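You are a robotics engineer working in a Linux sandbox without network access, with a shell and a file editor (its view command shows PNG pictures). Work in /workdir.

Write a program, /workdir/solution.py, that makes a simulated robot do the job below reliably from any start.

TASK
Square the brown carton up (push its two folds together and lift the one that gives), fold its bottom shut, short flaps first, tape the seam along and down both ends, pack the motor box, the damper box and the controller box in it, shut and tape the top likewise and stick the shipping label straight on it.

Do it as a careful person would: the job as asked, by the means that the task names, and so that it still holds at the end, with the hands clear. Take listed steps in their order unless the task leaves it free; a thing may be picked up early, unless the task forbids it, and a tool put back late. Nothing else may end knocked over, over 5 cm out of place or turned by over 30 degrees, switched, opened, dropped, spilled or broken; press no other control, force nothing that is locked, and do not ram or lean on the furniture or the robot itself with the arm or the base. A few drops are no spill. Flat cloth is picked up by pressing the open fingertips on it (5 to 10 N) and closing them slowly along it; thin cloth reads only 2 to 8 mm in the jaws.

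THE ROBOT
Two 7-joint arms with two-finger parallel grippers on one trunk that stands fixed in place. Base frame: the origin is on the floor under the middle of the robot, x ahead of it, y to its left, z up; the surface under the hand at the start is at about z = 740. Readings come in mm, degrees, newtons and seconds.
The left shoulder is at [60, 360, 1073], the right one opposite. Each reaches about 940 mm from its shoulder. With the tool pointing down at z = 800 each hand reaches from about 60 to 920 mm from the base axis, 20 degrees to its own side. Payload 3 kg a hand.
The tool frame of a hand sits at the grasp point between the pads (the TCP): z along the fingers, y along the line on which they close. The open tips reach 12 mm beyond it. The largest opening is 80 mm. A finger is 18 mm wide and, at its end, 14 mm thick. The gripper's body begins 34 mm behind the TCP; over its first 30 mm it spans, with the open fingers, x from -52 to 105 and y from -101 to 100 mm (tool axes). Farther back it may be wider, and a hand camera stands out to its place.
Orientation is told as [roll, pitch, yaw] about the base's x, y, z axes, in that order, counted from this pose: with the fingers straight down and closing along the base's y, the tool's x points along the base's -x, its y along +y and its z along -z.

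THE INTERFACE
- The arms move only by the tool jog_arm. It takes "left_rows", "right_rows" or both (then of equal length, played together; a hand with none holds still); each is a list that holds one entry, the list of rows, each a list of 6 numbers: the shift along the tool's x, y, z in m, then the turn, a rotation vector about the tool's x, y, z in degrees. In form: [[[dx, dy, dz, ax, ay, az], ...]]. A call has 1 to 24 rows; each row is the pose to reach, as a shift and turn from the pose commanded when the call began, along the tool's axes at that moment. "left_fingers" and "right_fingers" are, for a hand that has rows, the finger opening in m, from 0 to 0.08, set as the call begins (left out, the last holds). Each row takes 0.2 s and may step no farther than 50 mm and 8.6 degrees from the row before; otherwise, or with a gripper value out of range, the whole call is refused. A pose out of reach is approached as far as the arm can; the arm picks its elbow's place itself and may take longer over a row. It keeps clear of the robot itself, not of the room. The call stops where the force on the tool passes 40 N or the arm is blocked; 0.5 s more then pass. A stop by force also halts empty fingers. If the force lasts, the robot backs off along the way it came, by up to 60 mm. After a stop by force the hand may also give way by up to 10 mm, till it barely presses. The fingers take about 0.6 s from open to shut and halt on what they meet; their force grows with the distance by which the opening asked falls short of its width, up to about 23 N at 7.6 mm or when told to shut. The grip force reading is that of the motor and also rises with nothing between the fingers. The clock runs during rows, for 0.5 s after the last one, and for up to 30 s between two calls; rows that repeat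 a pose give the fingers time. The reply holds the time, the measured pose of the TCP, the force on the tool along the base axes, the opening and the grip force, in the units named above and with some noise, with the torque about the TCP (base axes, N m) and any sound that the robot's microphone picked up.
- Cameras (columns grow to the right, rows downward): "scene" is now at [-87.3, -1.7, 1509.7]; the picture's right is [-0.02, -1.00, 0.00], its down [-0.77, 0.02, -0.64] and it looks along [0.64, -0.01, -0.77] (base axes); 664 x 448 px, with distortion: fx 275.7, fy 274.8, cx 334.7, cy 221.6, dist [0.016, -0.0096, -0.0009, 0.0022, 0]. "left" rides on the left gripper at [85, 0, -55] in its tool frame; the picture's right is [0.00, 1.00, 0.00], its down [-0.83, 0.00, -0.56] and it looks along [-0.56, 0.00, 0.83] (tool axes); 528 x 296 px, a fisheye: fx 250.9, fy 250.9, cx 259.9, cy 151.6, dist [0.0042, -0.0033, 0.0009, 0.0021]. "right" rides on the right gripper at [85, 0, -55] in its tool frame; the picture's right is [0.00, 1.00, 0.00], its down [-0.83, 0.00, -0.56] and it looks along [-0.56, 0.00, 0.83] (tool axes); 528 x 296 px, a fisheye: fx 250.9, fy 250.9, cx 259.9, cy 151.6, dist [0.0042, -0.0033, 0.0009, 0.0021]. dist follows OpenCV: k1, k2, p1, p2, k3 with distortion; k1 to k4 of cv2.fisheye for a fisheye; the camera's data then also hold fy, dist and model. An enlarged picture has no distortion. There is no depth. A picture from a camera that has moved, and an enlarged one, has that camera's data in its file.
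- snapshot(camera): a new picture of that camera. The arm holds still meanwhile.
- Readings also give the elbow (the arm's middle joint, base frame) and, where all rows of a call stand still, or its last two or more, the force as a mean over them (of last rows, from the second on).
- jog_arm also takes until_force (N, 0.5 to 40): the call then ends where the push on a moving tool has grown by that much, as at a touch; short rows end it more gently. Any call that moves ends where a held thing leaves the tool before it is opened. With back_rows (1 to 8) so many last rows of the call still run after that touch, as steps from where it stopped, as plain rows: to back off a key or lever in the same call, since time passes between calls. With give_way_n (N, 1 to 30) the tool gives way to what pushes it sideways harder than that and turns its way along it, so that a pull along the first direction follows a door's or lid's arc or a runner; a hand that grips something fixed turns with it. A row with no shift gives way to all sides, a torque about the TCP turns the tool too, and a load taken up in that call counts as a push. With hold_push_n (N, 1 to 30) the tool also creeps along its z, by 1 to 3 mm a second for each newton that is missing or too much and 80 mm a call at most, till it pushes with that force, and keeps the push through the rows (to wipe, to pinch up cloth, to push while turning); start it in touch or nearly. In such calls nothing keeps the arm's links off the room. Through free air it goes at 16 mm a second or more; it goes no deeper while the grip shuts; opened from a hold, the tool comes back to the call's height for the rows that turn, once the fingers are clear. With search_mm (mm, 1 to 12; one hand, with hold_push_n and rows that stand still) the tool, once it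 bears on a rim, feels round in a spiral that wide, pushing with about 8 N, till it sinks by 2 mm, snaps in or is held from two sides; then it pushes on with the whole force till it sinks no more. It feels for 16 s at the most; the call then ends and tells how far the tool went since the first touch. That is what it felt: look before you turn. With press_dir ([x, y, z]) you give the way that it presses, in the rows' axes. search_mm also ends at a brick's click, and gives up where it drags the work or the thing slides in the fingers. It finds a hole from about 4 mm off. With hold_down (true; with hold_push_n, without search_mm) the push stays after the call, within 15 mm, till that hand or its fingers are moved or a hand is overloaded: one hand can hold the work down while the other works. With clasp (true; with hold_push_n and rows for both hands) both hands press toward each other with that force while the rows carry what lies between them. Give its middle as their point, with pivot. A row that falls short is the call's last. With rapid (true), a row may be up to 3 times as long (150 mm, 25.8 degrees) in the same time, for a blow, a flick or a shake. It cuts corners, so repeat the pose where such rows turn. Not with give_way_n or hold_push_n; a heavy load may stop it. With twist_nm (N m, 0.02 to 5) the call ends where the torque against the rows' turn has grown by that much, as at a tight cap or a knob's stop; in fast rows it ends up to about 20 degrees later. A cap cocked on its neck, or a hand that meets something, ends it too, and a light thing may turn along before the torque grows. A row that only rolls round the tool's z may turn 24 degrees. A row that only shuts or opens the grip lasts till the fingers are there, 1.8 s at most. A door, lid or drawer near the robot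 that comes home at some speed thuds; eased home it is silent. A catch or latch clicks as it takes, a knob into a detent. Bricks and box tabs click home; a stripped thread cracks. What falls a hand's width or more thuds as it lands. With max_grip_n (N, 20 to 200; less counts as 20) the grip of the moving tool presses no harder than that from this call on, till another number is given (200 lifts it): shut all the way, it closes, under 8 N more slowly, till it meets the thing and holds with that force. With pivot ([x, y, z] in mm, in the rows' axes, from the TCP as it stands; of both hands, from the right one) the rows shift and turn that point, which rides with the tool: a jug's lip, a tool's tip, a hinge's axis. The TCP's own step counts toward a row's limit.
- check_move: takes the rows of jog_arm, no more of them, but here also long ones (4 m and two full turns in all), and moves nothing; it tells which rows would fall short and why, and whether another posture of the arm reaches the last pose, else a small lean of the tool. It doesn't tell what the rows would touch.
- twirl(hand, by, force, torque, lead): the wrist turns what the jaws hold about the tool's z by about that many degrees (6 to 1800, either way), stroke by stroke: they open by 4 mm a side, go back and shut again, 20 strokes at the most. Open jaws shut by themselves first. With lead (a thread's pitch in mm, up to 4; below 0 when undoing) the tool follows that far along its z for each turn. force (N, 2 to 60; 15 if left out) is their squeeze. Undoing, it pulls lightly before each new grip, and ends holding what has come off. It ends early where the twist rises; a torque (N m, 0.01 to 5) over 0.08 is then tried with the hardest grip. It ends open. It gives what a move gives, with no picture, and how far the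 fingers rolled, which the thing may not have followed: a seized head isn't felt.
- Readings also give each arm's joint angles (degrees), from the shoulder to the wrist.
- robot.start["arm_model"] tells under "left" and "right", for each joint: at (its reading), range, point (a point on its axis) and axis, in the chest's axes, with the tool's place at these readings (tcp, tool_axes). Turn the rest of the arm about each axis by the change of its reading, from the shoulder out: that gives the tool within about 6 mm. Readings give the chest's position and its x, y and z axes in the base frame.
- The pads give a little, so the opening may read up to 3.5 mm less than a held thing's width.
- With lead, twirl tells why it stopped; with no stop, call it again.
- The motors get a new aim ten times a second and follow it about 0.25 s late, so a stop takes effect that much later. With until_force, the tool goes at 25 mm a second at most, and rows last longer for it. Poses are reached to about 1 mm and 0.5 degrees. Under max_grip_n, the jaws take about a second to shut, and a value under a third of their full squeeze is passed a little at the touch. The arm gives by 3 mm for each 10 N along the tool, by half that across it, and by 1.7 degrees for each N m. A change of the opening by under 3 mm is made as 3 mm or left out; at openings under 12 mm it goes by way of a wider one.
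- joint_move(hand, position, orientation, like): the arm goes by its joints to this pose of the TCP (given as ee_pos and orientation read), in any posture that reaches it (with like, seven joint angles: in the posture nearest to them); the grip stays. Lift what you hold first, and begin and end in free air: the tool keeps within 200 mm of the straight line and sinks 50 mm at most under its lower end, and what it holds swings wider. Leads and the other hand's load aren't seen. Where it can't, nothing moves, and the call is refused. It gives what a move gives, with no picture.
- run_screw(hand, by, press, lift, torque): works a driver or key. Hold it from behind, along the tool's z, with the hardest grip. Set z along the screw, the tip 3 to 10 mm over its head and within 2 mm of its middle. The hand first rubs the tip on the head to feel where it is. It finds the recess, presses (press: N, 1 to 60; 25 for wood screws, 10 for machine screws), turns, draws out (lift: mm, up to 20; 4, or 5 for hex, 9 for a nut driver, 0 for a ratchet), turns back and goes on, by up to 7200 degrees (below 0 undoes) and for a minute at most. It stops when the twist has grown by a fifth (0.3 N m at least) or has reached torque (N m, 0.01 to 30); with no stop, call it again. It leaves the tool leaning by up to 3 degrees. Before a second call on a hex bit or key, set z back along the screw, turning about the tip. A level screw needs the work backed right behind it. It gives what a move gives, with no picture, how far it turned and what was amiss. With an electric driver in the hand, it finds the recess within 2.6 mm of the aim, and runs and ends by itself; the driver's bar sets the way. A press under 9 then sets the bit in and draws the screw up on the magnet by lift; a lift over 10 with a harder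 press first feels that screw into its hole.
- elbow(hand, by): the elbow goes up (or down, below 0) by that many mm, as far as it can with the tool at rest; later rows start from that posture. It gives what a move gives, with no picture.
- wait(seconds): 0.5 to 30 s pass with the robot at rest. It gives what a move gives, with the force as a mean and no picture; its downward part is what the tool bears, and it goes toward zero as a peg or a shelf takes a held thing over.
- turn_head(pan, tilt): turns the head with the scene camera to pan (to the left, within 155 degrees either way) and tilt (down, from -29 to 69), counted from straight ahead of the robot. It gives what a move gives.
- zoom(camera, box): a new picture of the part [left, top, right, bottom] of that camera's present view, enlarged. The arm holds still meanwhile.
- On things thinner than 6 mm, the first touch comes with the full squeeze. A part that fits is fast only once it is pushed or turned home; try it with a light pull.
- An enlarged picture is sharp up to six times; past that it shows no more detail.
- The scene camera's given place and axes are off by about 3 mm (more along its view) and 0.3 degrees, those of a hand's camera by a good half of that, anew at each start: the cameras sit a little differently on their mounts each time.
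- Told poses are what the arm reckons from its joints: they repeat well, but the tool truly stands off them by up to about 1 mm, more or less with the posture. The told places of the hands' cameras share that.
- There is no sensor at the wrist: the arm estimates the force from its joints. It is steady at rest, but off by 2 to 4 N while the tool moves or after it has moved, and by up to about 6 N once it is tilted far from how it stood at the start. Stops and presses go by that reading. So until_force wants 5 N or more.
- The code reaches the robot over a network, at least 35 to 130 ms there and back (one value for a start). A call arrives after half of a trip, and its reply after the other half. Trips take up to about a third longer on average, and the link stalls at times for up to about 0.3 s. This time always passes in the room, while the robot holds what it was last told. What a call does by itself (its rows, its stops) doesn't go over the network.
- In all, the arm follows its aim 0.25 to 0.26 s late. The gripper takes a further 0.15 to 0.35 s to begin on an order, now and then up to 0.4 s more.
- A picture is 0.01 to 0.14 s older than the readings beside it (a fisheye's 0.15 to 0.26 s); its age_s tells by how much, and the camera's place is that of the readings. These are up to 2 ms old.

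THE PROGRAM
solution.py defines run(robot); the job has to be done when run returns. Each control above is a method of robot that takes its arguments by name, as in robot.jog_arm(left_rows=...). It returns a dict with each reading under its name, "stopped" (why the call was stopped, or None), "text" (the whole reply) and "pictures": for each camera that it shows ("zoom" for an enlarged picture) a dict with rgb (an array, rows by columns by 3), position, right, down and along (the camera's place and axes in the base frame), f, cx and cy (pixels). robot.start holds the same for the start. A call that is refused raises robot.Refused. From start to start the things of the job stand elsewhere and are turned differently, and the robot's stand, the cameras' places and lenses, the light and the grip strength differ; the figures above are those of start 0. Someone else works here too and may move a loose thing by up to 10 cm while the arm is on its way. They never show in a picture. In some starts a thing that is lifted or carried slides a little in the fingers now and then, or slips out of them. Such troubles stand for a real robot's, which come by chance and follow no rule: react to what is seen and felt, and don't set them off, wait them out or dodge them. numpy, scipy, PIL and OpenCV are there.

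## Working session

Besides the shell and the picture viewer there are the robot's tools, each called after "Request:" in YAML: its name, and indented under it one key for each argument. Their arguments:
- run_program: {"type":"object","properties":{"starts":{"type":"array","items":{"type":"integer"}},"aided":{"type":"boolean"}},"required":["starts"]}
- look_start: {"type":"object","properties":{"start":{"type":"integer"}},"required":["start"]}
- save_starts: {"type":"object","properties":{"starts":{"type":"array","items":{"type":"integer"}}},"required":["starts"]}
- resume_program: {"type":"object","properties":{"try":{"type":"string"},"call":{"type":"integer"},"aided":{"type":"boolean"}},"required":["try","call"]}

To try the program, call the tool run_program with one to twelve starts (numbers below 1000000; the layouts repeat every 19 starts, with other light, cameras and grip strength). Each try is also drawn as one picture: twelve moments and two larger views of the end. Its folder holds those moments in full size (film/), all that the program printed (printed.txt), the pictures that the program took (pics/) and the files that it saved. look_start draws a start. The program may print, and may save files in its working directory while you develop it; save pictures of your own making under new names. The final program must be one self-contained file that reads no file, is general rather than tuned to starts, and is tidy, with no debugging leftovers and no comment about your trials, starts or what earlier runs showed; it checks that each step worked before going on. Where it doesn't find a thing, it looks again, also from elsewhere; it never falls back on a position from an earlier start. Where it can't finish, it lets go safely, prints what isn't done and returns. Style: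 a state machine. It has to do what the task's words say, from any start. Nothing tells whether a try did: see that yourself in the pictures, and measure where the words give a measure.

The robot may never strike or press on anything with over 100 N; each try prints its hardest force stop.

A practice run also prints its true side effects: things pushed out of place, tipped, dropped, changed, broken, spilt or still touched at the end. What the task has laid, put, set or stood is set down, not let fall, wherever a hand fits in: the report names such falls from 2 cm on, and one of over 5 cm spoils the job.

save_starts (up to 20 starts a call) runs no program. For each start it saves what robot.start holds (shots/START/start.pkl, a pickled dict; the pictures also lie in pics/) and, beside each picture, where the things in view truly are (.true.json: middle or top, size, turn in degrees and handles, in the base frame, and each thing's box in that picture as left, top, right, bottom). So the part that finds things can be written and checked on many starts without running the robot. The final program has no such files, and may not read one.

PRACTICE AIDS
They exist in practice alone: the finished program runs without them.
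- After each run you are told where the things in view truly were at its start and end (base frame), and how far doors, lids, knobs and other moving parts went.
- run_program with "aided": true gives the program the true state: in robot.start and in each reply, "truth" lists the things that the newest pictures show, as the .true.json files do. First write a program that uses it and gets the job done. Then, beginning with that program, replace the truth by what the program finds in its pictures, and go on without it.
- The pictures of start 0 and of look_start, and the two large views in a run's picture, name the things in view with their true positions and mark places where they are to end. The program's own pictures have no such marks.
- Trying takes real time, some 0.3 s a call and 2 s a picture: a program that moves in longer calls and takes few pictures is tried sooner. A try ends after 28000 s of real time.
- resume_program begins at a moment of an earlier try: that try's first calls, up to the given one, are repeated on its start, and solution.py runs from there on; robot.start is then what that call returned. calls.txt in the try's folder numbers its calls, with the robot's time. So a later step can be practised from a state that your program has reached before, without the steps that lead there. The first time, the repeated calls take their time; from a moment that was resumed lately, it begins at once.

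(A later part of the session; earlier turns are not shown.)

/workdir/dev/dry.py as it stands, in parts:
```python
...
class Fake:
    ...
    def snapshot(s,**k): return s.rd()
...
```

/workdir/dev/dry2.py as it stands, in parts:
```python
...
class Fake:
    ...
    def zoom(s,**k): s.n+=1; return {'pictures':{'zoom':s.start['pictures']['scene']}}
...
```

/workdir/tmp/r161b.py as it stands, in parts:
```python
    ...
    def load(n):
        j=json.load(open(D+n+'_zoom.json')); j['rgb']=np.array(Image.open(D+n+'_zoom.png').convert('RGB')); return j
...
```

View /workdir/tmp/a.png

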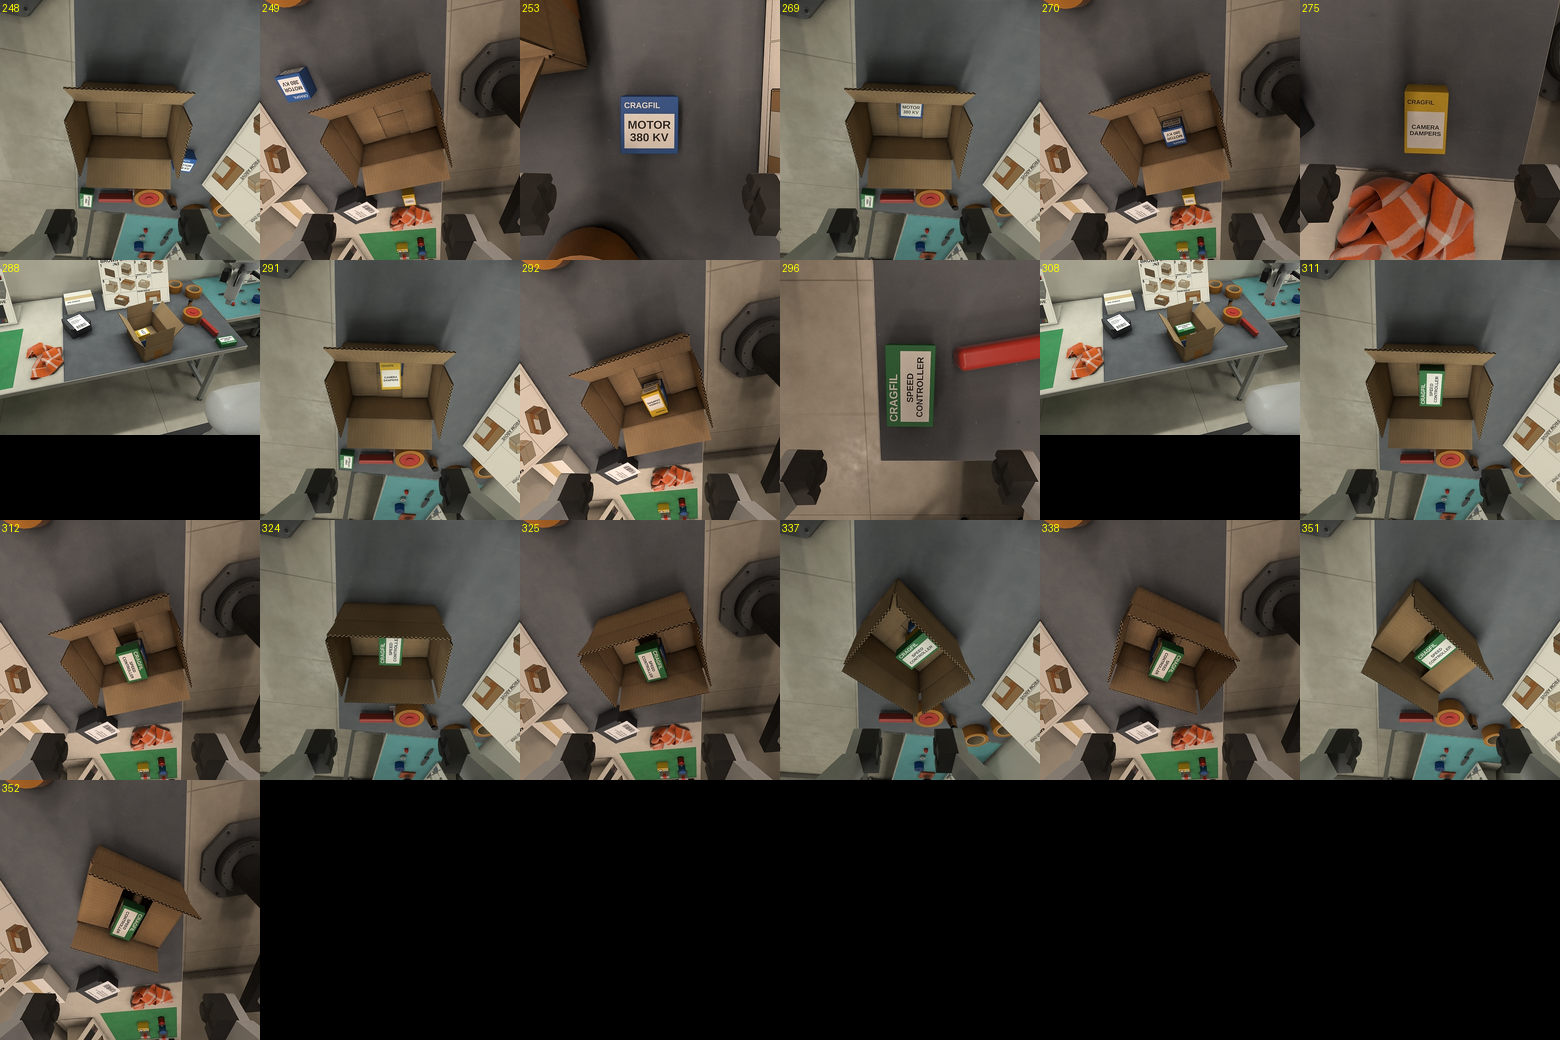

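```bash
cd /workdir && cat dev/peek.py | head -40; sed -n 1,60p dev/patch.py
```

```text
def run(robot):
    s=robot.start
    print(s['text'][:900])
    for cam in ('right','scene'):
        r=robot.snapshot(camera=cam)
        for t in r.get('truth',[]):
            if 'label' in t.get('name',''): print(cam,t)
    robot.zoom(camera='right',box=[120,40,400,296])
    robot.zoom(camera='scene',box=[240,110,400,220])
# ---- development aid (not part of the final program)
import json, pickle, traceback, time, sys
from PIL import Image
np.set_printoptions(suppress=True, precision=1, legacy='1.25')
class Spy:
    def __init__(s, robot):
        s.robot=robot; s.Refused=robot.Refused; s.n=RESUME[0] if RESUME else 0; s.truth={}; s.log=open('moves.txt','w'); s.peak=0
        s.start=dict(robot.start)
        if RESUME:
            if 'left_ee_pos' not in s.start: s.start=dict(s.wait(seconds=0.5))
            s.start['pictures']={c:s.snapshot(camera=c)['pictures'][c] for c in('scene','left','right')}
        s.take(s.start)
    def take(s,r):
        for t in r.get('truth',[]): s.truth[t['name']]=dict(t,n=s.n)
    def __getattr__(s,name):
        def call(**k):
            s.n+=1
            fr=[f for f in traceback.extract_stack() if f.name in Job.__dict__ and f.name!='run' or f.name=='<module>'][-9:]; fr=[fr[0]]+[f for f in fr if f.name!='<module>']; where=' '.join(f'{f.name}:{f.lineno}' for f in fr[1:][:1]+fr[2:][-1:])
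            try: r=getattr(s.robot,name)(**k)
            except s.Refused as e:
                s.log.write(f'{s.n} {name} {where} REFUSED {e}\n'); s.log.flush(); raise
            s.take(r)
            for p in r.get('pictures',{}).values(): p['truth']=r.get('truth'); p['n']=s.n; p['camera_name']=k.get('camera')
            if 'left_ee_pos' in r:
                hs=[h for h in HANDS if h+'_rows' in k or k.get('hand')==h]
                ex=[l for l in r['text'].split('\n') if l and not l.startswith(('clock','left_','right_','chest','head','left joints','right joints','stops so far'))]
                s.log.write(f"{s.n} {r['clock']} {name[:3]} {where} "+' '.join(f"| {h[0]} {np.round(r[h+'_ee_pos']).astype(int).tolist()} F{np.round(r[h+'_wrist_force']).astype(int).tolist()} w{r[h+'_grip_width']:.0f} q{np.round(r[h+'_joint angles']).astype(int).tolist()}".replace(', ',',') for h in hs)+(' !! '+' / '.join(ex) if ex else '')+'\n'); s.log.flush()
                if name!='elbow' and any('reach' in l for l in ex): print('   reach',s.n,where,ex[0][:170])
            return r
        return call
def true_carton(T,guess):
    c=T['brown carton']; w=T['brown carton back wall']; now=lambda k,d: T[k]['now'] if k in T and T[k]['n']>=c['n']-2 else d
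    f=np.array(c['centre']); b=np.array(w['centre']); shear=180-w['now']
    if c['tilt']<45: return Carton(f[0],f[1],c['yaw'],LYING,shear)
    m=(f+b)/2; st=UPRIGHT if m[2]<820 else ON_END if m[2]<861 else BOTTOM_UP
    ref=guess.yaw if guess and guess.stance!=LYING else -20
    if st==ON_END: yaw=ref+wrap(c['yaw']-90-ref,180); m=m-37*heading(yaw)
    else: yaw=ref+wrap(c['yaw']-ref,180)
    if st==ON_END: return Carton(m[0],m[1],yaw,st,90,90,90,90,90)
    end='top' if st==UPRIGHT else 'bottom'; g=guess if guess and guess.stance==st else Carton(0,0,0,st)
    near,far=('right','left') if st==UPRIGHT else('left','right')
    return Carton(m[0],m[1],yaw,st,shear if st==BOTTOM_UP else 180-shear,now(f'brown carton back {end} flap',g.left),now(f'brown carton front {end} flap',g.right),now(f'brown carton {near} {end} flap',g.near),now(f'brown carton {far} {end} flap',g.far))
def true_thing(T,name,guess=None):
    if name==GUN: t=T['red tape gun']; return Gun(*t['centre'][:2],t['yaw'])
    if name==LABEL: t=T['shipping label']; return Label(*t['centre'][:2],t['yaw']+270,t['centre'][2]-TABLE)
    t=T[name]; yaw=t['yaw']+(90 if name=='damper box' else 0)
    if guess: yaw=guess.yaw+wrap(yaw-guess.yaw,90 if name=='motor box' else 180)
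    return Block(*t['centre'][:2],yaw,*BOX_SIZES[name])
def true_bench(T):
    o=np.array(T['landing cloth']['centre'][:2])-[495,389] if 'landing cloth' in T else np.array([50,-50]); o=np.round(o/50)*50
    t=T.get('carton leaflet') or print('   no leaflet') or dict(centre=[o[0]+835,o[1]-120],yaw=-90)
    return Bench(335+o[0],330+o[1],Block(*t['centre'][:2],t['yaw']+90,193,420,265))
def brief(t):
    return type(t).__name__[0]+'('+' '.join(f'{v:.1f}' if isinstance(v,float) else str(v) for v in t.__dict__.values())+')' if isinstance(t,Thing) else str(t)
def keep(kind,pics,args,true):
    name=f"case_{pics[-1]['n']:03d}_{kind}.pkl"
    pickle.dump(dict(kind=kind,pics=[{k:(cv2.imencode('.png',v)[1] if k=='rgb' else v) for k,v in p.items()} for p in pics],args=repr(args),true=repr(true)),open(name,'wb'))
def instrument(spy):
    G=globals(); init=View.__init__
    def keeping(s,picture,*a,**k): init(s,picture,*a,**k); s.picture=dict(picture,table_tint=s.table_tint,position=s.origin)
```

```bash
cd /workdir && cat > solution.py <<'E'
def run(robot):
    s=robot.start
    print(' / '.join(l for l in s['text'].split('\n') if not l.startswith(('left_','chest','head')))[:900])
    seen={}
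    for cam in ('right','scene'):
        r=robot.snapshot(camera=cam)
        for t in r.get('truth',[]):
            if t['name'].endswith(' box') or t['name'].endswith('inside'): seen[t['name']]=(t.get('centre') or t.get('top'),t.get('yaw'),t.get('tilt'))
    print(seen)
    robot.zoom(camera='right',box=[130,40,390,296])
    robot.zoom(camera='scene',box=[340,130,460,240])
E
```

```text
(no output)
```

Request:
resume_program:
  try: "114_start185"
  call: 242
  aided: true

```text
start 185: the program ran to its end; ended at 590 s after 4 calls; force stops 0; side effects: ship dampers is still touched; picture: runs/115_start185/film.png
truly, at the start (base frame, mm): brown carton middle [591.0, -304.0, 742.0], turned -75.0 degrees; motor box middle [571.0, -37.0, 765.0], turned -41.0 degrees; brown carton inside top [548.0, -315.0, 818.0], turned -75.0 degrees; damper box middle [616.0, 75.0, 757.0], turned -177.0 degrees; controller box middle [723.0, -76.0, 755.0], turned 121.0 degrees; shipping label middle [796.0, 60.0, 815.0], turned -65.0 degrees; brown carton front bottom flap middle [505.0, -326.0, 742.0], turned to 0.0 degrees (shut 90.0, open 0.0); brown carton left bottom flap middle [500.0, -291.0, 748.0], turned to 0.0 degrees (shut 90.0, open 0.0); brown carton back bottom flap middle [543.0, -471.0, 751.0], turned to 0.0 degrees (shut 90.0, open 0.0); brown carton left wall middle [582.0, -270.0, 748.0], turned to 2.0 degrees (shut 90.0, open 0.0); brown carton back wall middle [629.0, -449.0, 751.0], turned to 178.0 degrees (shut 90.0, open 0.0); brown carton left top flap middle [664.0, -248.0, 748.0], turned to 0.0 degrees (shut 90.0, open 0.0); brown carton front top flap middle [677.0, -281.0, 742.0], turned to 0.0 degrees (shut 90.0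, open 0.0); landing cloth middle [645.0, 239.0, 760.0], its own corners [[671.0, 339.0, 741.0], [706.0, 260.0, 756.0], [676.0, 188.0, 782.0], [528.0, 276.0, 741.0]], 23% lying open; brown carton back top flap middle [715.0, -426.0, 751.0], turned to 0.0 degrees (shut 90.0, open 0.0); label feeder middle [820.0, 71.0, 777.0], turned -65.0 degrees
truly, at the end (base frame, mm): brown carton middle [644.0, -356.0, 792.0], turned -172.0 degrees; motor box middle [625.0, -238.0, 769.0], turned 7.0 degrees; brown carton inside top [633.0, -280.0, 748.0], turned -172.0 degrees; damper box middle [624.0, -245.0, 834.0], turned 8.0 degrees; controller box middle [526.0, -670.0, 755.0], turned 90.0 degrees; shipping label middle [796.0, 60.0, 815.0], turned -65.0 degrees; brown carton front top flap middle [647.0, -380.0, 873.0], turned to -39.5 degrees (shut 90.0, open 0.0); brown carton back wall middle [616.0, -204.0, 792.0], turned to 92.5 degrees (shut 90.0, open 0.0); brown carton front bottom flap middle [638.0, -318.0, 742.0], turned to 90.2 degrees (shut 90.0, open 0.0); brown carton back top flap middle [613.0, -181.0, 873.0], turned to -38.6 degrees (shut 90.0, open 0.0); brown carton right top flap middle [519.0, -296.0, 877.0], turned to 0.0 degrees (shut 90.0, open 0.0); brown carton back bottom flap middle [622.0, -242.0, 742.0], turned to 90.2 degrees (shut 90.0, open 0.0); brown carton left top flap middle [741.0, -264.0, 877.0], turned to 0.0 degrees (shut 90.0, open 0.0); brown carton right wall middle [519.0, -295.0, 792.0], turned to 87.5 degrees (shut 90.0, open 0.0); brown carton left wall middle [741.0, -264.0, 792.0], turned to 87.5 degrees (shut 90.0, open 0.0); brown carton right bottom flap middle [557.0, -289.0, 746.0], turned to 89.9 degrees (shut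 90.0, open 0.0)
truly, parts that move: brown carton front bottom flap turns from 90 (shut) to 0 (open) degrees: 0 at the start, 0 to 90.4 on the way, 90.2 at the end; brown carton left bottom flap turns from 90 (shut) to 0 (open) degrees: 0 at the start, 0 to 158.5 on the way, 90.2 at the end; brown carton back bottom flap turns from 90 (shut) to 0 (open) degrees: 0 at the start, -2.1 to 90.4 on the way, 90.2 at the end; brown carton left wall turns from 90 (shut) to 0 (open) degrees: 2 at the start, 2 to 135 on the way, 87.5 at the end; brown carton back wall turns from 90 (shut) to 0 (open) degrees: 178 at the start, 45 to 178 on the way, 92.5 at the end; brown carton left top flap turns from 90 (shut) to 0 (open) degrees: 0 at the start, 0 to 0 on the way, 0 at the end; brown carton front top flap turns from 90 (shut) to 0 (open) degrees: 0 at the start, -80.8 to 2.7 on the way, -39.5 at the end; brown carton back top flap turns from 90 (shut) to 0 (open) degrees: 0 at the start, -79.3 to 6 on the way, -38.6 at the end
clock: 589.7 / right_ee_pos: [629.9, -287.5, 848.6] / right_orientation: [0.1, 17.8, -81.9] / right_wrist_force: [1.6, -0.5, -1.2] / right_moment: [0.04, 0.03, 0.1] / right_grip_width: 42.9 / right_grasp_force: 39.6 / right_joint angles: [34.7, 29.5, -31.9, 118.1, 47.1, 47.8, 51.9] / right_elbow: [263.0, -273.1, 1314.1] / right joints allow a turn about the tool's z of: [70.0, -330.0]
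{'motor box': ([625.0, -238.0, 769.0], 7.0, 0), 'brown carton inside': ([633.0, -280.0, 748.0], -172.0, None), 'damper box': ([624.0, -245.0, 834.0], 8.0, 0), 'controller box': ([526.0, -670.0, 755.0], 90.0, 0)}
```

Request:
resume_program:
  try: "114_start185"
  call: 243
  aided: true

```text
start 185: the program ran to its end; ended at 593 s after 4 calls; force stops 1, the hardest at 46 N; side effects: ship carton is still touched; ship carton front top is still touched; ship dampers is still touched; picture: runs/116_start185/film.png
truly, at the start (base frame, mm): brown carton middle [591.0, -304.0, 742.0], turned -75.0 degrees; motor box middle [571.0, -37.0, 765.0], turned -41.0 degrees; brown carton inside top [548.0, -315.0, 818.0], turned -75.0 degrees; damper box middle [616.0, 75.0, 757.0], turned -177.0 degrees; controller box middle [723.0, -76.0, 755.0], turned 121.0 degrees; shipping label middle [796.0, 60.0, 815.0], turned -65.0 degrees; brown carton front bottom flap middle [505.0, -326.0, 742.0], turned to 0.0 degrees (shut 90.0, open 0.0); brown carton left bottom flap middle [500.0, -291.0, 748.0], turned to 0.0 degrees (shut 90.0, open 0.0); brown carton back bottom flap middle [543.0, -471.0, 751.0], turned to 0.0 degrees (shut 90.0, open 0.0); brown carton left wall middle [582.0, -270.0, 748.0], turned to 2.0 degrees (shut 90.0, open 0.0); brown carton back wall middle [629.0, -449.0, 751.0], turned to 178.0 degrees (shut 90.0, open 0.0); brown carton left top flap middle [664.0, -248.0, 748.0], turned to 0.0 degrees (shut 90.0, open 0.0); brown carton front top flap middle [677.0, -281.0, 742.0], turned to 0.0 degrees (shut 90.0, open 0.0); landing cloth middle [645.0, 239.0, 760.0], its own corners [[671.0, 339.0, 741.0], [706.0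, 260.0, 756.0], [676.0, 188.0, 782.0], [528.0, 276.0, 741.0]], 23% lying open; brown carton back top flap middle [715.0, -426.0, 751.0], turned to 0.0 degrees (shut 90.0, open 0.0); label feeder middle [820.0, 71.0, 777.0], turned -65.0 degrees
truly, at the end (base frame, mm): brown carton middle [644.0, -354.0, 792.0], turned -172.0 degrees; motor box middle [625.0, -231.0, 768.0], turned 8.0 degrees; damper box middle [627.0, -247.0, 820.0], turned 10.0 degrees; controller box middle [526.0, -670.0, 755.0], turned 90.0 degrees; shipping label middle [796.0, 60.0, 815.0], turned -65.0 degrees; brown carton front bottom flap middle [639.0, -316.0, 742.0], turned to 90.2 degrees (shut 90.0, open 0.0); brown carton back bottom flap middle [622.0, -240.0, 742.0], turned to 90.1 degrees (shut 90.0, open 0.0); brown carton back wall middle [616.0, -203.0, 792.0], turned to 92.5 degrees (shut 90.0, open 0.0); brown carton left bottom flap middle [703.0, -269.0, 746.0], turned to 90.1 degrees (shut 90.0, open 0.0); brown carton right bottom flap middle [557.0, -287.0, 746.0], turned to 89.9 degrees (shut 90.0, open 0.0); brown carton front top flap middle [648.0, -378.0, 872.0], turned to -39.5 degrees (shut 90.0, open 0.0); brown carton left wall middle [741.0, -262.0, 792.0], turned to 87.5 degrees (shut 90.0, open 0.0); brown carton right wall middle [520.0, -294.0, 792.0], turned to 87.5 degrees (shut 90.0, open 0.0); brown carton left top flap middle [741.0, -262.0, 877.0], turned to 0.0 degrees (shut 90.0, open 0.0); brown carton back top flap middle [613.0, -179.0, 873.0], turned to -38.6 degrees (shut 90.0, open 0.0); brown carton right top flap middle [520.0, -294.0, 877.0], turned to 0.0 degrees (shut 90.0, open 0.0)
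truly, parts that move: brown carton front bottom flap turns from 90 (shut) to 0 (open) degrees: 0 at the start, 0 to 90.2 on the way, 90.2 at the end; brown carton left bottom flap turns from 90 (shut) to 0 (open) degrees: 0 at the start, 0 to 90.2 on the way, 90.1 at the end; brown carton back bottom flap turns from 90 (shut) to 0 (open) degrees: 0 at the start, 0 to 90.2 on the way, 90.1 at the end; brown carton left wall turns from 90 (shut) to 0 (open) degrees: 2 at the start, 2 to 87.5 on the way, 87.5 at the end; brown carton back wall turns from 90 (shut) to 0 (open) degrees: 178 at the start, 92.5 to 178 on the way, 92.5 at the end; brown carton left top flap turns from 90 (shut) to 0 (open) degrees: 0 at the start, 0 to 0 on the way, 0 at the end; brown carton front top flap turns from 90 (shut) to 0 (open) degrees: 0 at the start, -39.5 to 0 on the way, -39.5 at the end; brown carton back top flap turns from 90 (shut) to 0 (open) degrees: 0 at the start, -38.6 to 0 on the way, -38.6 at the end
clock: 592.5 / right_ee_pos: [634.7, -290.6, 815.2] / right_orientation: [0.8, 17.2, -82.2] / right_wrist_force: [1.7, -0.1, 3.3] / right_moment: [0.0, 0.01, 0.09] / right_grip_width: 43.2 / right_grasp_force: 39.7 / right_joint angles: [32.3, 33.8, -29.1, 116.6, 50.4, 44.8, 49.4] / right_elbow: [281.0, -268.1, 1295.1] / right joints allow a turn about the tool's z of: [70.0, -330.0] / stops so far: 1, the hardest at 46 N / stopped in row 11 (right hand): the force on the tool passed its limit at 46 N (the readings are from after the stop); the commanded pose is now the measured one
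{'motor box': ([625.0, -231.0, 768.0], 8.0, 0), 'damper box': ([627.0, -247.0, 820.0], 10.0, 28), 'controller box': ([526.0, -670.0, 755.0], 90.0, 0)}
```

```bash
cd /workdir && cat > dev/where.py <<'E'
"""calls before each later overview of a try"""
import sys,glob,json
for a in sys.argv[1:]:
    d=glob.glob(f'/workdir/runs/{a}')[0]; calls=[l.split() for l in open(d+'/calls.txt')]
    zs=[i for i,c in enumerate(calls) if c[3]=='zoom']; js=[json.load(open(j)) for j in sorted(glob.glob(d+'/pics/*_zoom.json'))]; names=sorted(glob.glob(d+'/pics/*_zoom.json'))
    f0=js[0].get('f',js[0].get('fx'))
    for i,j,n in list(zip(zs,js,names))[4:]:
        if j['position'][0]<50 and abs(j.get('f',j.get('fx'))-f0)<5:
            print(a,'pic',n[-13:-10],' '.join(f"{c[0]}:{c[3][:3]}:{float(c[1])-float(p[1]):.1f}" for p,c in zip(calls[i-11:i],calls[i-10:i+1])))
E
python dev/where.py 114_start172 114_start180 114_start171; grep -n "def pressing_pose" -A8 src/d_poses.py;  grep -n "def dabbing_pose" -A8 src/d_poses.py; grep -n "def short_flap_pose" -A10 src/d_poses.py
```

```text
114_start172 pic 042 22:joi:5.2 23:jog:1.2 24:zoo:0.1 25:jog:1.7 26:jog:2.2 27:jog:1.7 28:jog:2.3 29:jog:1.8 30:jog:1.6 31:joi:2.4 32:zoo:0.1
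114_start172 pic 063 38:joi:4.0 39:jog:2.7 40:jog:1.5 41:jog:1.2 42:jog:2.6 43:jog:2.7 44:joi:2.0 45:jog:1.4 46:jog:2.0 47:joi:3.7 48:zoo:0.1
114_start180 pic 509 447:joi:2.0 448:joi:3.8 449:jog:1.5 450:jog:1.4 451:jog:2.2 452:jog:1.4 453:jog:1.0 454:jog:1.7 455:jog:1.8 456:joi:4.0 457:zoo:0.1
114_start171 pic 305 254:jog:1.2 255:zoo:0.1 256:jog:1.7 257:jog:2.2 258:jog:2.3 259:jog:5.6 260:jog:0.8 261:jog:1.6 262:jog:1.0 263:joi:2.6 264:zoo:0.1
114_start171 pic 322 270:joi:3.0 271:jog:1.8 272:zoo:0.1 273:jog:1.7 274:jog:2.2 275:jog:2.9 276:jog:1.8 277:jog:2.0 278:jog:1.7 279:joi:2.5 280:zoo:0.1
114_start171 pic 399 343:jog:1.4 344:jog:2.7 345:jog:3.4 346:jog:3.1 347:jog:1.2 348:jog:2.4 349:joi:2.2 350:jog:1.2 351:jog:1.6 352:joi:3.8 353:zoo:0.1
5:def pressing_pose(carton, spot, camera, up=0):
6-    """Shut fingertips on the flat carton, to slide it."""
7-    return placed(carton.at(*spot, 10.5 + spot[0] / 60 + up), pitched(heading(carton.yaw + camera)), (0, 0, 12))
8-
9-
10-def raking_pose(box, lean, aside, twist, gap=0, back=0):
11-    """Shut fingertips behind a box, to push it along its e; the hand may lean over it and be twisted."""
12-    point = box.at(-box.length / 2 - gap - 14 * abs(sin(twist)), aside, box.height)
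13-    return placed(point, pitched(-heading(box.yaw + twist), -lean), (-9 * cos(twist), 0, back - 6 + lean / 9))
181:def dabbing_pose(label, along, across, up):
182-    """The left fingertips on the label, leaning away from the right hand."""
183-    return touching(label.at(along, across, label.up + up), pitched(heading(label.yaw + 150), 30), Z)
184-
185-
186-def viewing_pose(point, distance, azimuth):
187-    """A hand with its camera looking down at a point from one side."""
188-    side = heading(azimuth)
189-    return placed(point + distance * (side * cos(57) + Z * sin(57)), pitched(side, 8), (85, 0, -55))
55:def short_flap_pose(carton, hand, angle, radius, lean=15, gap=0):
56-    """A hand's inner finger on the outside of its short flap."""
57-    out = -SIDE[hand] * carton.e
58-    point = (carton.at(up=carton.rim - 4) + out * LONG / 2 + radius * (Z * cos(angle) - out * sin(angle))
59-             + (7.75 + gap) * (out * cos(angle) + Z * sin(angle)))
60-    return placed(point, rolled(out, lean), (0, 47, 6))
61-
62-
63-def long_flap_pose(carton, hand, angle, radius=None):
64-    """A hand's fingertips on the outside of its long flap."""
65-    out = SIDE[hand] * carton.n
```

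```bash
cd /workdir && cat > solution.py <<'E'
def run(robot):
    s=robot.start
    print(' / '.join(l for l in s['text'].split('\n') if not l.startswith(('chest','head')) and 'joint' not in l and 'elbow' not in l and 'grasp' not in l)[:900])
    robot.zoom(camera='scene',box=[230,110,470,300])
E
```

```text
(no output)
```

Request:
resume_program:
  try: "114_start172"
  call: 41

```text
start 172: the program ran to its end; ended at 110 s after 1 calls; force stops 1, the hardest at 40 N; side effects: ship carton back is still touched; ship carton left is still touched; picture: runs/117_start172/film.png
truly, at the start (base frame, mm): brown carton middle [431.0, -106.0, 742.0], turned -86.0 degrees; motor box middle [466.0, 61.0, 765.0], turned -87.0 degrees; brown carton inside top [387.0, -109.0, 818.0], turned -86.0 degrees; damper box middle [433.0, 173.0, 757.0], turned -52.0 degrees; controller box middle [552.0, 187.0, 755.0], turned 121.0 degrees; shipping label middle [674.0, 153.0, 815.0], turned -73.0 degrees; landing cloth middle [495.0, 389.0, 760.0], its own corners [[521.0, 489.0, 741.0], [556.0, 410.0, 756.0], [526.0, 338.0, 782.0], [378.0, 426.0, 741.0]], 23% lying open; brown carton back top flap middle [529.0, -250.0, 751.0], turned to 0.0 degrees (shut 90.0, open 0.0); brown carton back wall middle [440.0, -256.0, 751.0], turned to 178.0 degrees (shut 90.0, open 0.0); label feeder middle [699.0, 161.0, 777.0], turned -73.0 degrees; brown carton back bottom flap middle [352.0, -261.0, 751.0], turned to 0.0 degrees (shut 90.0, open 0.0); brown carton front top flap middle [520.0, -101.0, 742.0], turned to 0.0 degrees (shut 90.0, open 0.0); brown carton left top flap middle [514.0, -66.0, 748.0], turned to 0.0 degrees (shut 90.0, open 0.0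); red tape gun middle [592.0, -467.0, 769.0], turned 3.0 degrees; brown carton left wall middle [429.0, -71.0, 748.0], turned to 2.0 degrees (shut 90.0, open 0.0); carton leaflet middle [793.0, -153.0, 873.0], turned -96.0 degrees
truly, at the end (base frame, mm): brown carton middle [437.0, -107.0, 742.0], turned -87.0 degrees; motor box middle [394.0, 268.0, 765.0], turned -45.0 degrees; brown carton inside top [392.0, -109.0, 819.0], turned -87.0 degrees; damper box middle [420.0, 158.0, 757.0], turned -24.0 degrees; controller box middle [552.0, 187.0, 755.0], turned 121.0 degrees; shipping label middle [674.0, 153.0, 815.0], turned -73.0 degrees; brown carton back wall middle [445.0, -257.0, 751.0], turned to 178.0 degrees (shut 90.0, open 0.0); brown carton left wall middle [435.0, -72.0, 748.0], turned to 2.0 degrees (shut 90.0, open 0.0); brown carton right top flap middle [531.0, -287.0, 744.0], turned to 0.1 degrees (shut 90.0, open 0.0); brown carton back top flap middle [533.0, -252.0, 751.0], turned to 0.0 degrees (shut 90.0, open 0.0); brown carton left bottom flap middle [350.0, -76.0, 748.0], turned to 0.0 degrees (shut 90.0, open 0.0); brown carton front bottom flap middle [348.0, -112.0, 742.0], turned to 0.1 degrees (shut 90.0, open 0.0); brown carton left top flap middle [520.0, -67.0, 748.0], turned to 0.0 degrees (shut 90.0, open 0.0); brown carton back bottom flap middle [356.0, -261.0, 751.0], turned to 0.0 degrees (shut 90.0, open 0.0); brown carton front top flap middle [525.0, -102.0, 742.0], turned to 0.2 degrees (shut 90.0, open 0.0); red tape gun middle [592.0, -467.0, 769.0], turned 3.0 degrees
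truly, parts that move: brown carton back top flap turns from 90 (shut) to 0 (open) degrees: 0 at the start, 0 to 0 on the way, 0 at the end; brown carton back wall turns from 90 (shut) to 0 (open) degrees: 178 at the start, 178 to 178 on the way, 178 at the end; brown carton back bottom flap turns from 90 (shut) to 0 (open) degrees: 0 at the start, 0 to 0 on the way, 0 at the end; brown carton front top flap turns from 90 (shut) to 0 (open) degrees: 0 at the start, 0 to 0.2 on the way, 0.2 at the end; brown carton left top flap turns from 90 (shut) to 0 (open) degrees: 0 at the start, 0 to 0 on the way, 0 at the end; brown carton left wall turns from 90 (shut) to 0 (open) degrees: 2 at the start, 2 to 2 on the way, 2 at the end; brown carton front bottom flap turns from 90 (shut) to 0 (open) degrees: 0 at the start, 0 to 0.1 on the way, 0.1 at the end; brown carton left bottom flap turns from 90 (shut) to 0 (open) degrees: 0 at the start, 0 to 0 on the way, 0 at the end
clock: 110.0 / left_ee_pos: [405.7, -32.5, 761.1] / left_orientation: [0.2, 0.1, 123.7] / left_wrist_force: [-1.2, 1.1, 3.8] / left_moment: [-0.22, 0.22, -0.19] / left_grip_width: 0.0 / right_ee_pos: [477.5, -287.8, 764.9] / right_orientation: [-0.1, 0.0, 123.8] / right_wrist_force: [-3.4, -3.7, 17.4] / right_moment: [0.01, -0.18, 0.07] / right_grip_width: 1.7 / stops so far: 1, the hardest at 40 N / stopped in row 3 (right hand): the force on the tool passed its limit at 40 N (the readings are from after the stop); the commanded pose is now the measured one
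```

Request:
resume_program:
  try: "114_start180"
  call: 452

```text
start 180: the program ran to its end; ended at 1067 s after 1 calls; force stops 0; side effects: none; picture: runs/118_start180/film.png
truly, at the start (base frame, mm): brown carton middle [638.0, -94.0, 742.0], turned -77.0 degrees; motor box middle [510.0, 64.0, 765.0], turned 148.0 degrees; brown carton inside top [594.0, -104.0, 818.0], turned -77.0 degrees; damper box middle [456.0, 223.0, 757.0], turned -165.0 degrees; controller box middle [604.0, 165.0, 755.0], turned 85.0 degrees; shipping label middle [713.0, 153.0, 815.0], turned -97.0 degrees; brown carton back bottom flap middle [585.0, -260.0, 751.0], turned to 0.0 degrees (shut 90.0, open 0.0); brown carton back wall middle [671.0, -240.0, 751.0], turned to 178.0 degrees (shut 90.0, open 0.0); label feeder middle [738.0, 150.0, 777.0], turned -97.0 degrees; red tape gun middle [596.0, -459.0, 769.0], turned 31.0 degrees; landing cloth middle [545.0, 389.0, 760.0], its own corners [[571.0, 489.0, 741.0], [606.0, 409.0, 756.0], [576.0, 338.0, 782.0], [428.0, 425.0, 741.0]], 23% lying open; brown carton front bottom flap middle [551.0, -114.0, 742.0], turned to 0.0 degrees (shut 90.0, open 0.0); brown carton left bottom flap middle [547.0, -79.0, 748.0], turned to 0.0 degrees (shut 90.0, open 0.0); brown carton back top flap middle [758.0, -220.0, 751.0], turned to 0.0 degrees (shut 90.0, open 0.0); brown carton left wall middle [630.0, -60.0, 748.0], turned to 2.0 degrees (shut 90.0, open 0.0); brown carton left top flap middle [713.0, -41.0, 748.0], turned to 0.0 degrees (shut 90.0, open 0.0)
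truly, at the end (base frame, mm): brown carton middle [595.0, -163.0, 792.0], turned -145.0 degrees; motor box middle [523.0, -64.0, 768.0], turned -145.0 degrees; brown carton inside top [552.0, -100.0, 748.0], turned -145.0 degrees; damper box middle [562.0, -118.0, 761.0], turned -146.0 degrees; controller box middle [534.0, -77.0, 808.0], turned 125.0 degrees; shipping label middle [525.0, -70.0, 845.0], turned 125.0 degrees; brown carton back top flap middle [524.0, -72.0, 843.0], turned to 90.3 degrees (shut 90.0, open 0.0); brown carton right top flap middle [487.0, -143.0, 837.0], turned to 92.7 degrees (shut 90.0, open 0.0); brown carton back wall middle [503.0, -41.0, 792.0], turned to 92.5 degrees (shut 90.0, open 0.0); brown carton front top flap middle [573.0, -132.0, 843.0], turned to 90.2 degrees (shut 90.0, open 0.0); brown carton right wall middle [457.0, -165.0, 792.0], turned to 87.5 degrees (shut 90.0, open 0.0); brown carton back bottom flap middle [524.0, -72.0, 742.0], turned to 90.0 degrees (shut 90.0, open 0.0); brown carton left top flap middle [610.0, -61.0, 838.0], turned to 92.3 degrees (shut 90.0, open 0.0); brown carton front bottom flap middle [573.0, -132.0, 742.0], turned to 90.0 degrees (shut 90.0, open 0.0); brown carton left bottom flap middle [610.0, -61.0, 745.0], turned to 89.7 degrees (shut 90.0, open 0.0); brown carton left wall middle [641.0, -38.0, 792.0], turned to 87.5 degrees (shut 90.0, open 0.0)
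truly, parts that move: brown carton back bottom flap turns from 90 (shut) to 0 (open) degrees: 0 at the start, -2.3 to 90.4 on the way, 90 at the end; brown carton back wall turns from 90 (shut) to 0 (open) degrees: 178 at the start, 45 to 178 on the way, 92.5 at the end; brown carton front bottom flap turns from 90 (shut) to 0 (open) degrees: 0 at the start, 0 to 90.4 on the way, 90 at the end; brown carton left bottom flap turns from 90 (shut) to 0 (open) degrees: 0 at the start, 0 to 157.2 on the way, 89.7 at the end; brown carton back top flap turns from 90 (shut) to 0 (open) degrees: 0 at the start, -79.9 to 90.4 on the way, 90.3 at the end; brown carton left wall turns from 90 (shut) to 0 (open) degrees: 2 at the start, 2 to 135 on the way, 87.5 at the end; brown carton left top flap turns from 90 (shut) to 0 (open) degrees: 0 at the start, 0 to 158.1 on the way, 92.3 at the end; brown carton front top flap turns from 90 (shut) to 0 (open) degrees: 0 at the start, -79.9 to 90.4 on the way, 90.2 at the end
clock: 1067.1 / left_ee_pos: [473.5, -68.2, 863.0] / left_orientation: [0.0, -30.0, 4.8] / left_wrist_force: [-2.2, -0.3, -0.7] / left_moment: [0.09, -0.18, 0.06] / left_grip_width: 0.0 / right_ee_pos: [429.6, -499.4, 1120.3] / right_orientation: [0.1, 0.1, 45.1] / right_wrist_force: [0.6, -0.6, 0.2] / right_moment: [0.0, 0.13, 0.09] / right_grip_width: 30.3
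```

```bash
cd /workdir && ls -d runs/*/moves.txt | tail -60 | cut -d/ -f2 | cut -c1-3 | uniq -c | tr '\n' ' '; echo; for r in $(ls -d runs/*/moves.txt | tail -45); do grep "slide_carton" $r | grep -v "joi \|zoo " | sed 's/ q\[[^]]*\]//g' | awk '/w[01] /' | grep -v "F\[[-0-9]*,[-0-9]*,-\?[0-4]\].*F\[[-0-9]*,[-0-9]*,-\?[0-4]\]" | sed 's/.*glide:[0-9]* //; s/^[0-9]* [0-9.]* jog //' | head -2 | tr '\n' ' '; echo; done | grep -v '^$' | cut -c1-230 | head -30
```

```text
      7 082      12 083       1 084       1 085      12 086       1 087       1 088       1 089       1 090       1 091       1 092       1 093       1 094      12 095       1 096       1 097       1 099       1 100       1 101       1 102       1 110 
slide_carton:1551 | l [650,-172,763] F[-4,5,10] w0 | r [594,-383,765] F[-2,-1,13] w0 slide_carton:1553 | l [472,-251,763] F[8,1,9] w0 | r [568,-445,765] F[3,3,8] w0 
slide_carton:1551 | l [698,-83,761] F[-3,2,10] w0 | r [688,-372,764] F[-2,-1,8] w0 slide_carton:1553 | l [527,-88,761] F[5,1,5] w0 | r [552,-376,765] F[7,0,9] w0 
slide_carton:1551 | l [441,-165,761] F[1,6,12] w0 | r [491,-425,765] F[-6,1,13] w0 slide_carton:1553 | l [384,-57,760] F[3,-8,9] w0 | r [501,-295,765] F[-2,-8,13] w0 
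slide_carton:1551 | l [493,5,761] F[-2,5,12] w0 | r [563,-251,765] F[-4,-2,11] w0 slide_carton:1553 | l [404,64,761] F[5,-4,10] w0 | r [521,-175,765] F[4,-7,12] w0 
slide_carton:1571 | l [402,-31,760] F[0,4,13] w0 | r [469,-287,765] F[-3,-1,9] w0 slide_carton:1571 | l [406,-35,760] F[0,4,11] w0 | r [478,-290,765] F[-4,0,12] w0 
slide_carton:1571 | l [578,-192,761] F[-3,7,11] w0 | r [648,-447,765] F[-2,-1,9] w0 slide_carton:1573 | l [462,-110,761] F[4,-4,8] w0 | r [533,-363,765] F[4,-3,8] w0 
slide_carton:1571 | l [478,34,761] F[-2,3,11] w0 | r [556,-219,765] F[-3,0,10] w0 slide_carton:1573 | l [414,45,761] F[8,-3,9] w0 | r [529,-193,765] F[5,-1,8] w0 
slide_carton:1571 | l [642,-125,761] F[-4,2,10] w0 | r [630,-408,765] F[-2,0,7] w0 slide_carton:1573 | l [554,-167,761] F[4,4,8] w0 | r [642,-435,765] F[1,5,8] w0 
slide_carton:1571 | l [598,-24,761] F[-3,2,8] w0 | r [660,-307,764] F[-6,0,9] w0 slide_carton:1573 | l [463,44,761] F[5,-2,7] w0 | r [539,-236,764] F[3,-3,9] w0 
slide_carton:1571 | l [574,-194,761] F[-2,6,8] w0 | r [553,-484,765] F[1,1,10] w0 slide_carton:1573 | l [559,-166,761] F[4,-3,5] w0 | r [534,-455,765] F[4,-7,12] w0 
slide_carton:1571 | l [605,-156,762] F[-1,0,9] w0 | r [472,-348,764] F[-3,2,13] w0 slide_carton:1573 | l [502,-157,762] F[3,0,8] w0 | r [544,-386,764] F[-6,0,11] w0 
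slide_carton:1571 | l [651,-171,763] F[-3,5,9] w0 | r [539,-367,765] F[-2,1,9] w0 slide_carton:1573 | l [492,-252,763] F[6,2,9] w0 | r [536,-472,765] F[3,5,6] w0 
slide_carton:1571 | l [546,-238,761] F[-2,5,8] w0 | r [621,-518,764] F[-2,0,7] w0 slide_carton:1573 | l [593,-171,761] F[-1,-3,7] w0 | r [618,-458,764] F[1,-6,7] w0 
slide_carton:1571 | l [442,-166,761] F[-2,4,11] w0 | r [492,-425,766] F[-5,3,14] w0 slide_carton:1573 | l [365,-37,761] F[3,-6,6] w0 | r [481,-274,766] F[0,-6,12] w0 
slide_carton:1571 | l [493,6,761] F[1,4,11] w0 | r [563,-250,765] F[-4,-3,12] w0 slide_carton:1573 | l [385,63,761] F[6,-2,9] w0 | r [502,-174,765] F[6,-7,14] w0 
slide_carton:1606 | l [403,-34,761] F[-2,4,12] w0 | r [466,-292,765] F[-1,-3,11] w0 slide_carton:1608 | l [431,2,761] F[-6,-6,12] w0 | r [547,-234,765] F[-7,-6,10] w0 
slide_carton:1606 | l [559,-193,760] F[-3,3,6] w0 | r [567,-484,765] F[-1,1,8] w0 slide_carton:1608 | l [576,-186,760] F[-1,-2,4] w0 | r [552,-473,764] F[3,-2,6] w0 
slide_carton:1606 | l [531,-28,761] F[-1,4,8] w0 | r [631,-301,765] F[-2,-3,8] w0 slide_carton:1608 | l [518,10,761] F[1,-6,7] w0 | r [545,-277,765] F[4,-4,8] w0 
slide_carton:1606 | l [573,-179,762] F[-7,5,11] w0 | r [638,-454,765] F[-4,1,7] w0 slide_carton:1608 | l [535,-188,762] F[4,0,7] w0 | r [621,-456,765] F[5,1,6] w0 
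slide_carton:1606 | l [479,32,760] F[-2,5,11] w0 | r [558,-219,765] F[-3,-1,11] w0 slide_carton:1608 | l [417,45,760] F[7,0,8] w0 | r [532,-193,765] F[5,-4,10] w0 
slide_carton:1606 | l [638,-128,762] F[-3,2,9] w0 | r [626,-410,764] F[-2,0,8] w0 slide_carton:1608 | l [551,-167,762] F[4,2,7] w0 | r [638,-436,764] F[4,2,5] w0 
slide_carton:1606 | l [569,-169,761] F[-2,5,9] w0 | r [685,-407,765] F[-2,-2,10] w0 slide_carton:1608 | l [437,-82,761] F[8,-2,8] w0 | r [552,-322,765] F[2,-10,9] w0 
slide_carton:1606 | l [607,-157,762] F[-1,4,8] w0 | r [475,-349,765] F[-4,3,9] w0 slide_carton:1608 | l [504,-157,762] F[5,0,8] w0 | r [546,-386,765] F[-7,0,11] w0 
slide_carton:1606 | l [653,-171,763] F[-5,3,11] w0 | r [537,-363,765] F[-2,-1,10] w0 slide_carton:1608 | l [521,-243,763] F[5,6,10] w0 | r [550,-465,765] F[4,4,9] w0 
slide_carton:1606 | l [545,-238,761] F[-2,4,11] w0 | r [620,-518,765] F[-4,0,7] w0 slide_carton:1608 | l [593,-170,761] F[-1,-3,5] w0 | r [619,-459,765] F[0,-6,8] w0 
slide_carton:1606 | l [494,5,760] F[0,1,8] w0 | r [563,-250,764] F[-2,-2,9] w0 slide_carton:1608 | l [387,64,760] F[5,-6,9] w0 | r [502,-174,764] F[5,-8,12] w0 
slide_carton:1673 | l [571,16,761] F[-3,5,12] w0 | r [562,-250,765] F[0,0,9] w0 slide_carton:1675 | l [456,25,761] F[7,0,9] w0 | r [571,-214,765] F[5,-2,9] w0 
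```

```bash
cd /workdir && for r in $(ls -d runs/*/moves.txt | tail -45); do grep "rub_label" $r | grep "jog" | sed 's/ q\[[^]]*\]//g' | sed -n '2,19p' | sed 's/.*| l \[[-0-9]*,[-0-9]*,\([0-9]*\)\] F\[[-0-9]*,[-0-9]*,\([-0-9]*\)\].*/\1:\2/' | tr '\n' ' '; echo; done | grep -v '^$' | head -12
```

```text
870:0 860:7 871:0 860:7 871:0 1021:1 
871:-1 860:5 871:-1 860:4 871:-3 1021:-1 
871:1 860:12 870:-2 860:11 870:-1 1022:-1 
870:0 860:8 870:0 860:9 870:0 1015:-1 
870:0 860:11 870:0 860:11 870:0 1014:0 
870:0 860:6 870:0 860:6 870:0 1015:-1 
870:0 859:5 870:0 860:6 870:-1 1014:0 
871:0 860:6 871:0 860:5 871:0 1014:0 
870:1 860:10 871:0 860:9 870:0 1015:1 
870:-2 860:7 870:2 860:7 870:3 1014:0 
871:0 860:6 871:-1 860:6 871:1 1014:0 
870:-2 860:6 871:-3 860:7 870:0 1014:-1 
```

```bash
cd /workdir && grep -h -B3 -A1 "slide_carton.*passed its limit" runs/*/moves.txt | cut -c1-300 | head -24; sed -n 1,62p src/b_kinematics.py
```

```text
59 118.7 joi slide_carton:1453 approach:1226 | l [399,-30,1012] F[1,-2,1] w80 q[-44,15,96,129,-19,54,-173]
60 120.7 jog slide_carton:1454 | l [398,-30,774] F[1,-2,1] w0 q[2,39,42,128,-52,32,-151] | r [467,-285,777] F[-2,0,1] w0 q[17,18,-4,152,8,10,-60]
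63 122.3 jog slide_carton:1455 | l [399,-30,761] F[0,3,10] w0 q[4,40,40,128,-55,30,-150] | r [467,-286,765] F[-5,-3,12] w0 q[16,21,-4,151,8,8,-60]
66 123.4 jog slide_carton:1457 | l [401,-31,762] F[-1,0,6] w0 q[3,40,40,127,-54,30,-150] | r [473,-286,765] F[-9,-2,15] w0 q[16,21,-4,150,8,9,-60] !! stopped in row 3 (right hand): the force on the tool passed its limit at 40 N (the readings are from after the stop); the commanded pose is now the me
67 125.0 jog let_go:1858 let_go:1260 | l [402,-30,761] F[2,0,3] w20 q[3,41,40,127,-54,30,-150]
--
52 109.8 joi slide_carton:1549 approach:1306 | r [469,-287,1012] F[0,-2,-2] w20 q[18,-19,-8,148,-3,51,-21]
53 111.8 jog slide_carton:1550 | l [402,-31,773] F[0,1,3] w0 q[3,38,40,128,-52,31,-152] | r [469,-287,777] F[1,1,-1] w0 q[16,18,-4,151,8,11,-29]
56 113.5 jog slide_carton:1551 | l [402,-31,760] F[-2,2,12] w0 q[5,40,39,127,-54,30,-151] | r [469,-287,765] F[-4,0,10] w0 q[15,21,-4,150,8,9,-30]
59 114.6 jog slide_carton:1553 | l [406,-32,761] F[-1,1,4] w0 q[4,40,39,127,-53,30,-152] | r [476,-287,765] F[-1,-1,5] w10 q[15,21,-4,149,8,9,-30] !! stopped in row 3 (right hand): the force on the tool passed its limit at 40 N (the readings are from after the stop); the commanded pose is now the me
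60 116.1 jog let_go:2008 let_go:1340 | l [406,-32,761] F[2,2,3] w20 q[4,40,39,127,-53,30,-152]
--
45 111.8 joi slide_carton:1569 approach:1318 | r [469,-286,1012] F[0,2,-2] w58 q[16,-18,-6,148,-2,51,8]
46 113.7 jog slide_carton:1570 | l [402,-30,774] F[0,0,2] w0 q[3,38,41,128,-51,31,-152] | r [470,-288,778] F[-1,0,1] w0 q[14,18,-3,151,6,11,2]
49 115.4 jog slide_carton:1571 | l [402,-31,760] F[0,4,13] w0 q[5,40,39,127,-53,30,-151] | r [469,-287,765] F[-3,-1,9] w0 q[14,21,-2,151,6,9,2]
52 116.7 jog slide_carton:1573 | l [413,-32,761] F[-1,0,2] w0 q[4,41,39,126,-53,31,-153] | r [483,-286,765] F[0,2,-2] w0 q[14,22,-3,148,6,10,2] !! stopped in row 4 (right hand): the force on the tool passed its limit at 40 N (the readings are from after the stop); the commanded pose is now the measu
53 118.3 jog let_go:2030 let_go:1352 | l [415,-31,761] F[3,1,6] w20 q[4,41,39,126,-53,31,-153]


# ---------------------------------------------------------------- kinematics

SHOULDER = {"left": np.array([60.0, 360, 1073]), "right": np.array([60.0, -360, 1073])}
GOOD_RANGE = np.array([[-120, 120], [-99, 99], [-140, 140], [25, 174], [-164, 164], [-10, 179],
                       [-209, 119]])
UPPER_ARM, FOREARM, WRIST = np.array([[82.5, 0, 316], [-82.5, 0, 384], [-88, 0, 207]])
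WRIST_RADIUS = 52


def about(axis, angles):
    return Rotation.from_rotvec(np.outer(angles, axis)).as_matrix()


def postures(hand, pose):
    """Joint angles that reach a pose, with a mark each: far from the limits, elbow up."""
    mirror = np.diag([1, -SIDE[hand], 1])
    q7 = np.radians(np.arange(-208, 119, 2.0))
    flange = mirror @ pose[1] @ mirror @ about(Z, -q7)
    span = mirror @ (SHOULDER[hand] - pose[0]) + flange @ WRIST
    upper, fore = np.linalg.norm(UPPER_ARM), np.linalg.norm(FOREARM)
    bend = ((span ** 2).sum(1) - upper ** 2 - fore ** 2) / (2 * upper * fore)
    q4 = np.arccos(np.clip(bend, -1, 1)) + np.arccos(316 / upper) + np.arccos(384 / fore)
    in_forearm = -about(Y, -q4) @ UPPER_ARM - FOREARM
    in_flange = np.einsum("nji,nj->ni", flange, span)
    rise = in_forearm[:, 2] / np.hypot(in_flange[:, 0], in_flange[:, 2])
    reached = (np.abs(bend) < 1) & (np.abs(rise) < 1)
    joints, marks = [], []
    for branch in (1, -1):
        q6 = np.arctan2(-in_flange[:, 0], in_flange[:, 2]) + branch * np.arccos(np.clip(rise, -1, 1))
        tipped = np.einsum("nij,nj->ni", about(Y, q6), in_flange)
        q5 = np.arctan2(in_forearm[:, 1], in_forearm[:, 0]) - np.arctan2(tipped[:, 1], tipped[:, 0])
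        arm = flange @ about(Y, -q6) @ about(Z, -q5) @ about(Y, -q4)
        line = span / np.linalg.norm(span, axis=1, keepdims=True)
        elbow = arm @ UPPER_ARM
        swivel = np.degrees(np.arctan2((elbow * np.cross(Z, line)).sum(1),
                                       elbow[:, 2] - (elbow * line).sum(1) * line[:, 2]))
        for sign in (1, -1):
            q = np.degrees(np.column_stack([
                np.arctan2(sign * arm[:, 1, 2], sign * arm[:, 0, 2]),
                sign * np.arccos(np.clip(arm[:, 2, 2], -1, 1)),
                np.arctan2(sign * arm[:, 2, 1], -sign * arm[:, 2, 0]), q4, q5, q6, q7]))
            q[:, 4:6] = wrap(q[:, 4:6])
            margin = np.minimum(q - GOOD_RANGE[:, 0], GOOD_RANGE[:, 1] - q).min(1)
            mark = np.minimum(margin, 45) - 0.006 * (swivel - 10) ** 2 - 0.03 * np.abs(q[:, 2])
            joints.append(q[reached])
            marks.append(mark[reached])
    return np.vstack(joints), np.concatenate(marks)


def best_posture(hand, pose):
    joints, marks = postures(hand, pose)
    if not len(marks):
        raise Trouble(f"the {hand} arm cannot reach there")
    return joints[marks.argmax()]


def wrist_points(hand, pose, joints):
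    """The axis of the wrist's housing, which stands out on the arm's inner side."""
    flange = pose[1] @ turn(Z, SIDE[hand] * joints[6])
    return pose[0] - (WRIST + SIDE[hand] * grid((0,), (0, 45, 90), (0,))) @ flange.T
```

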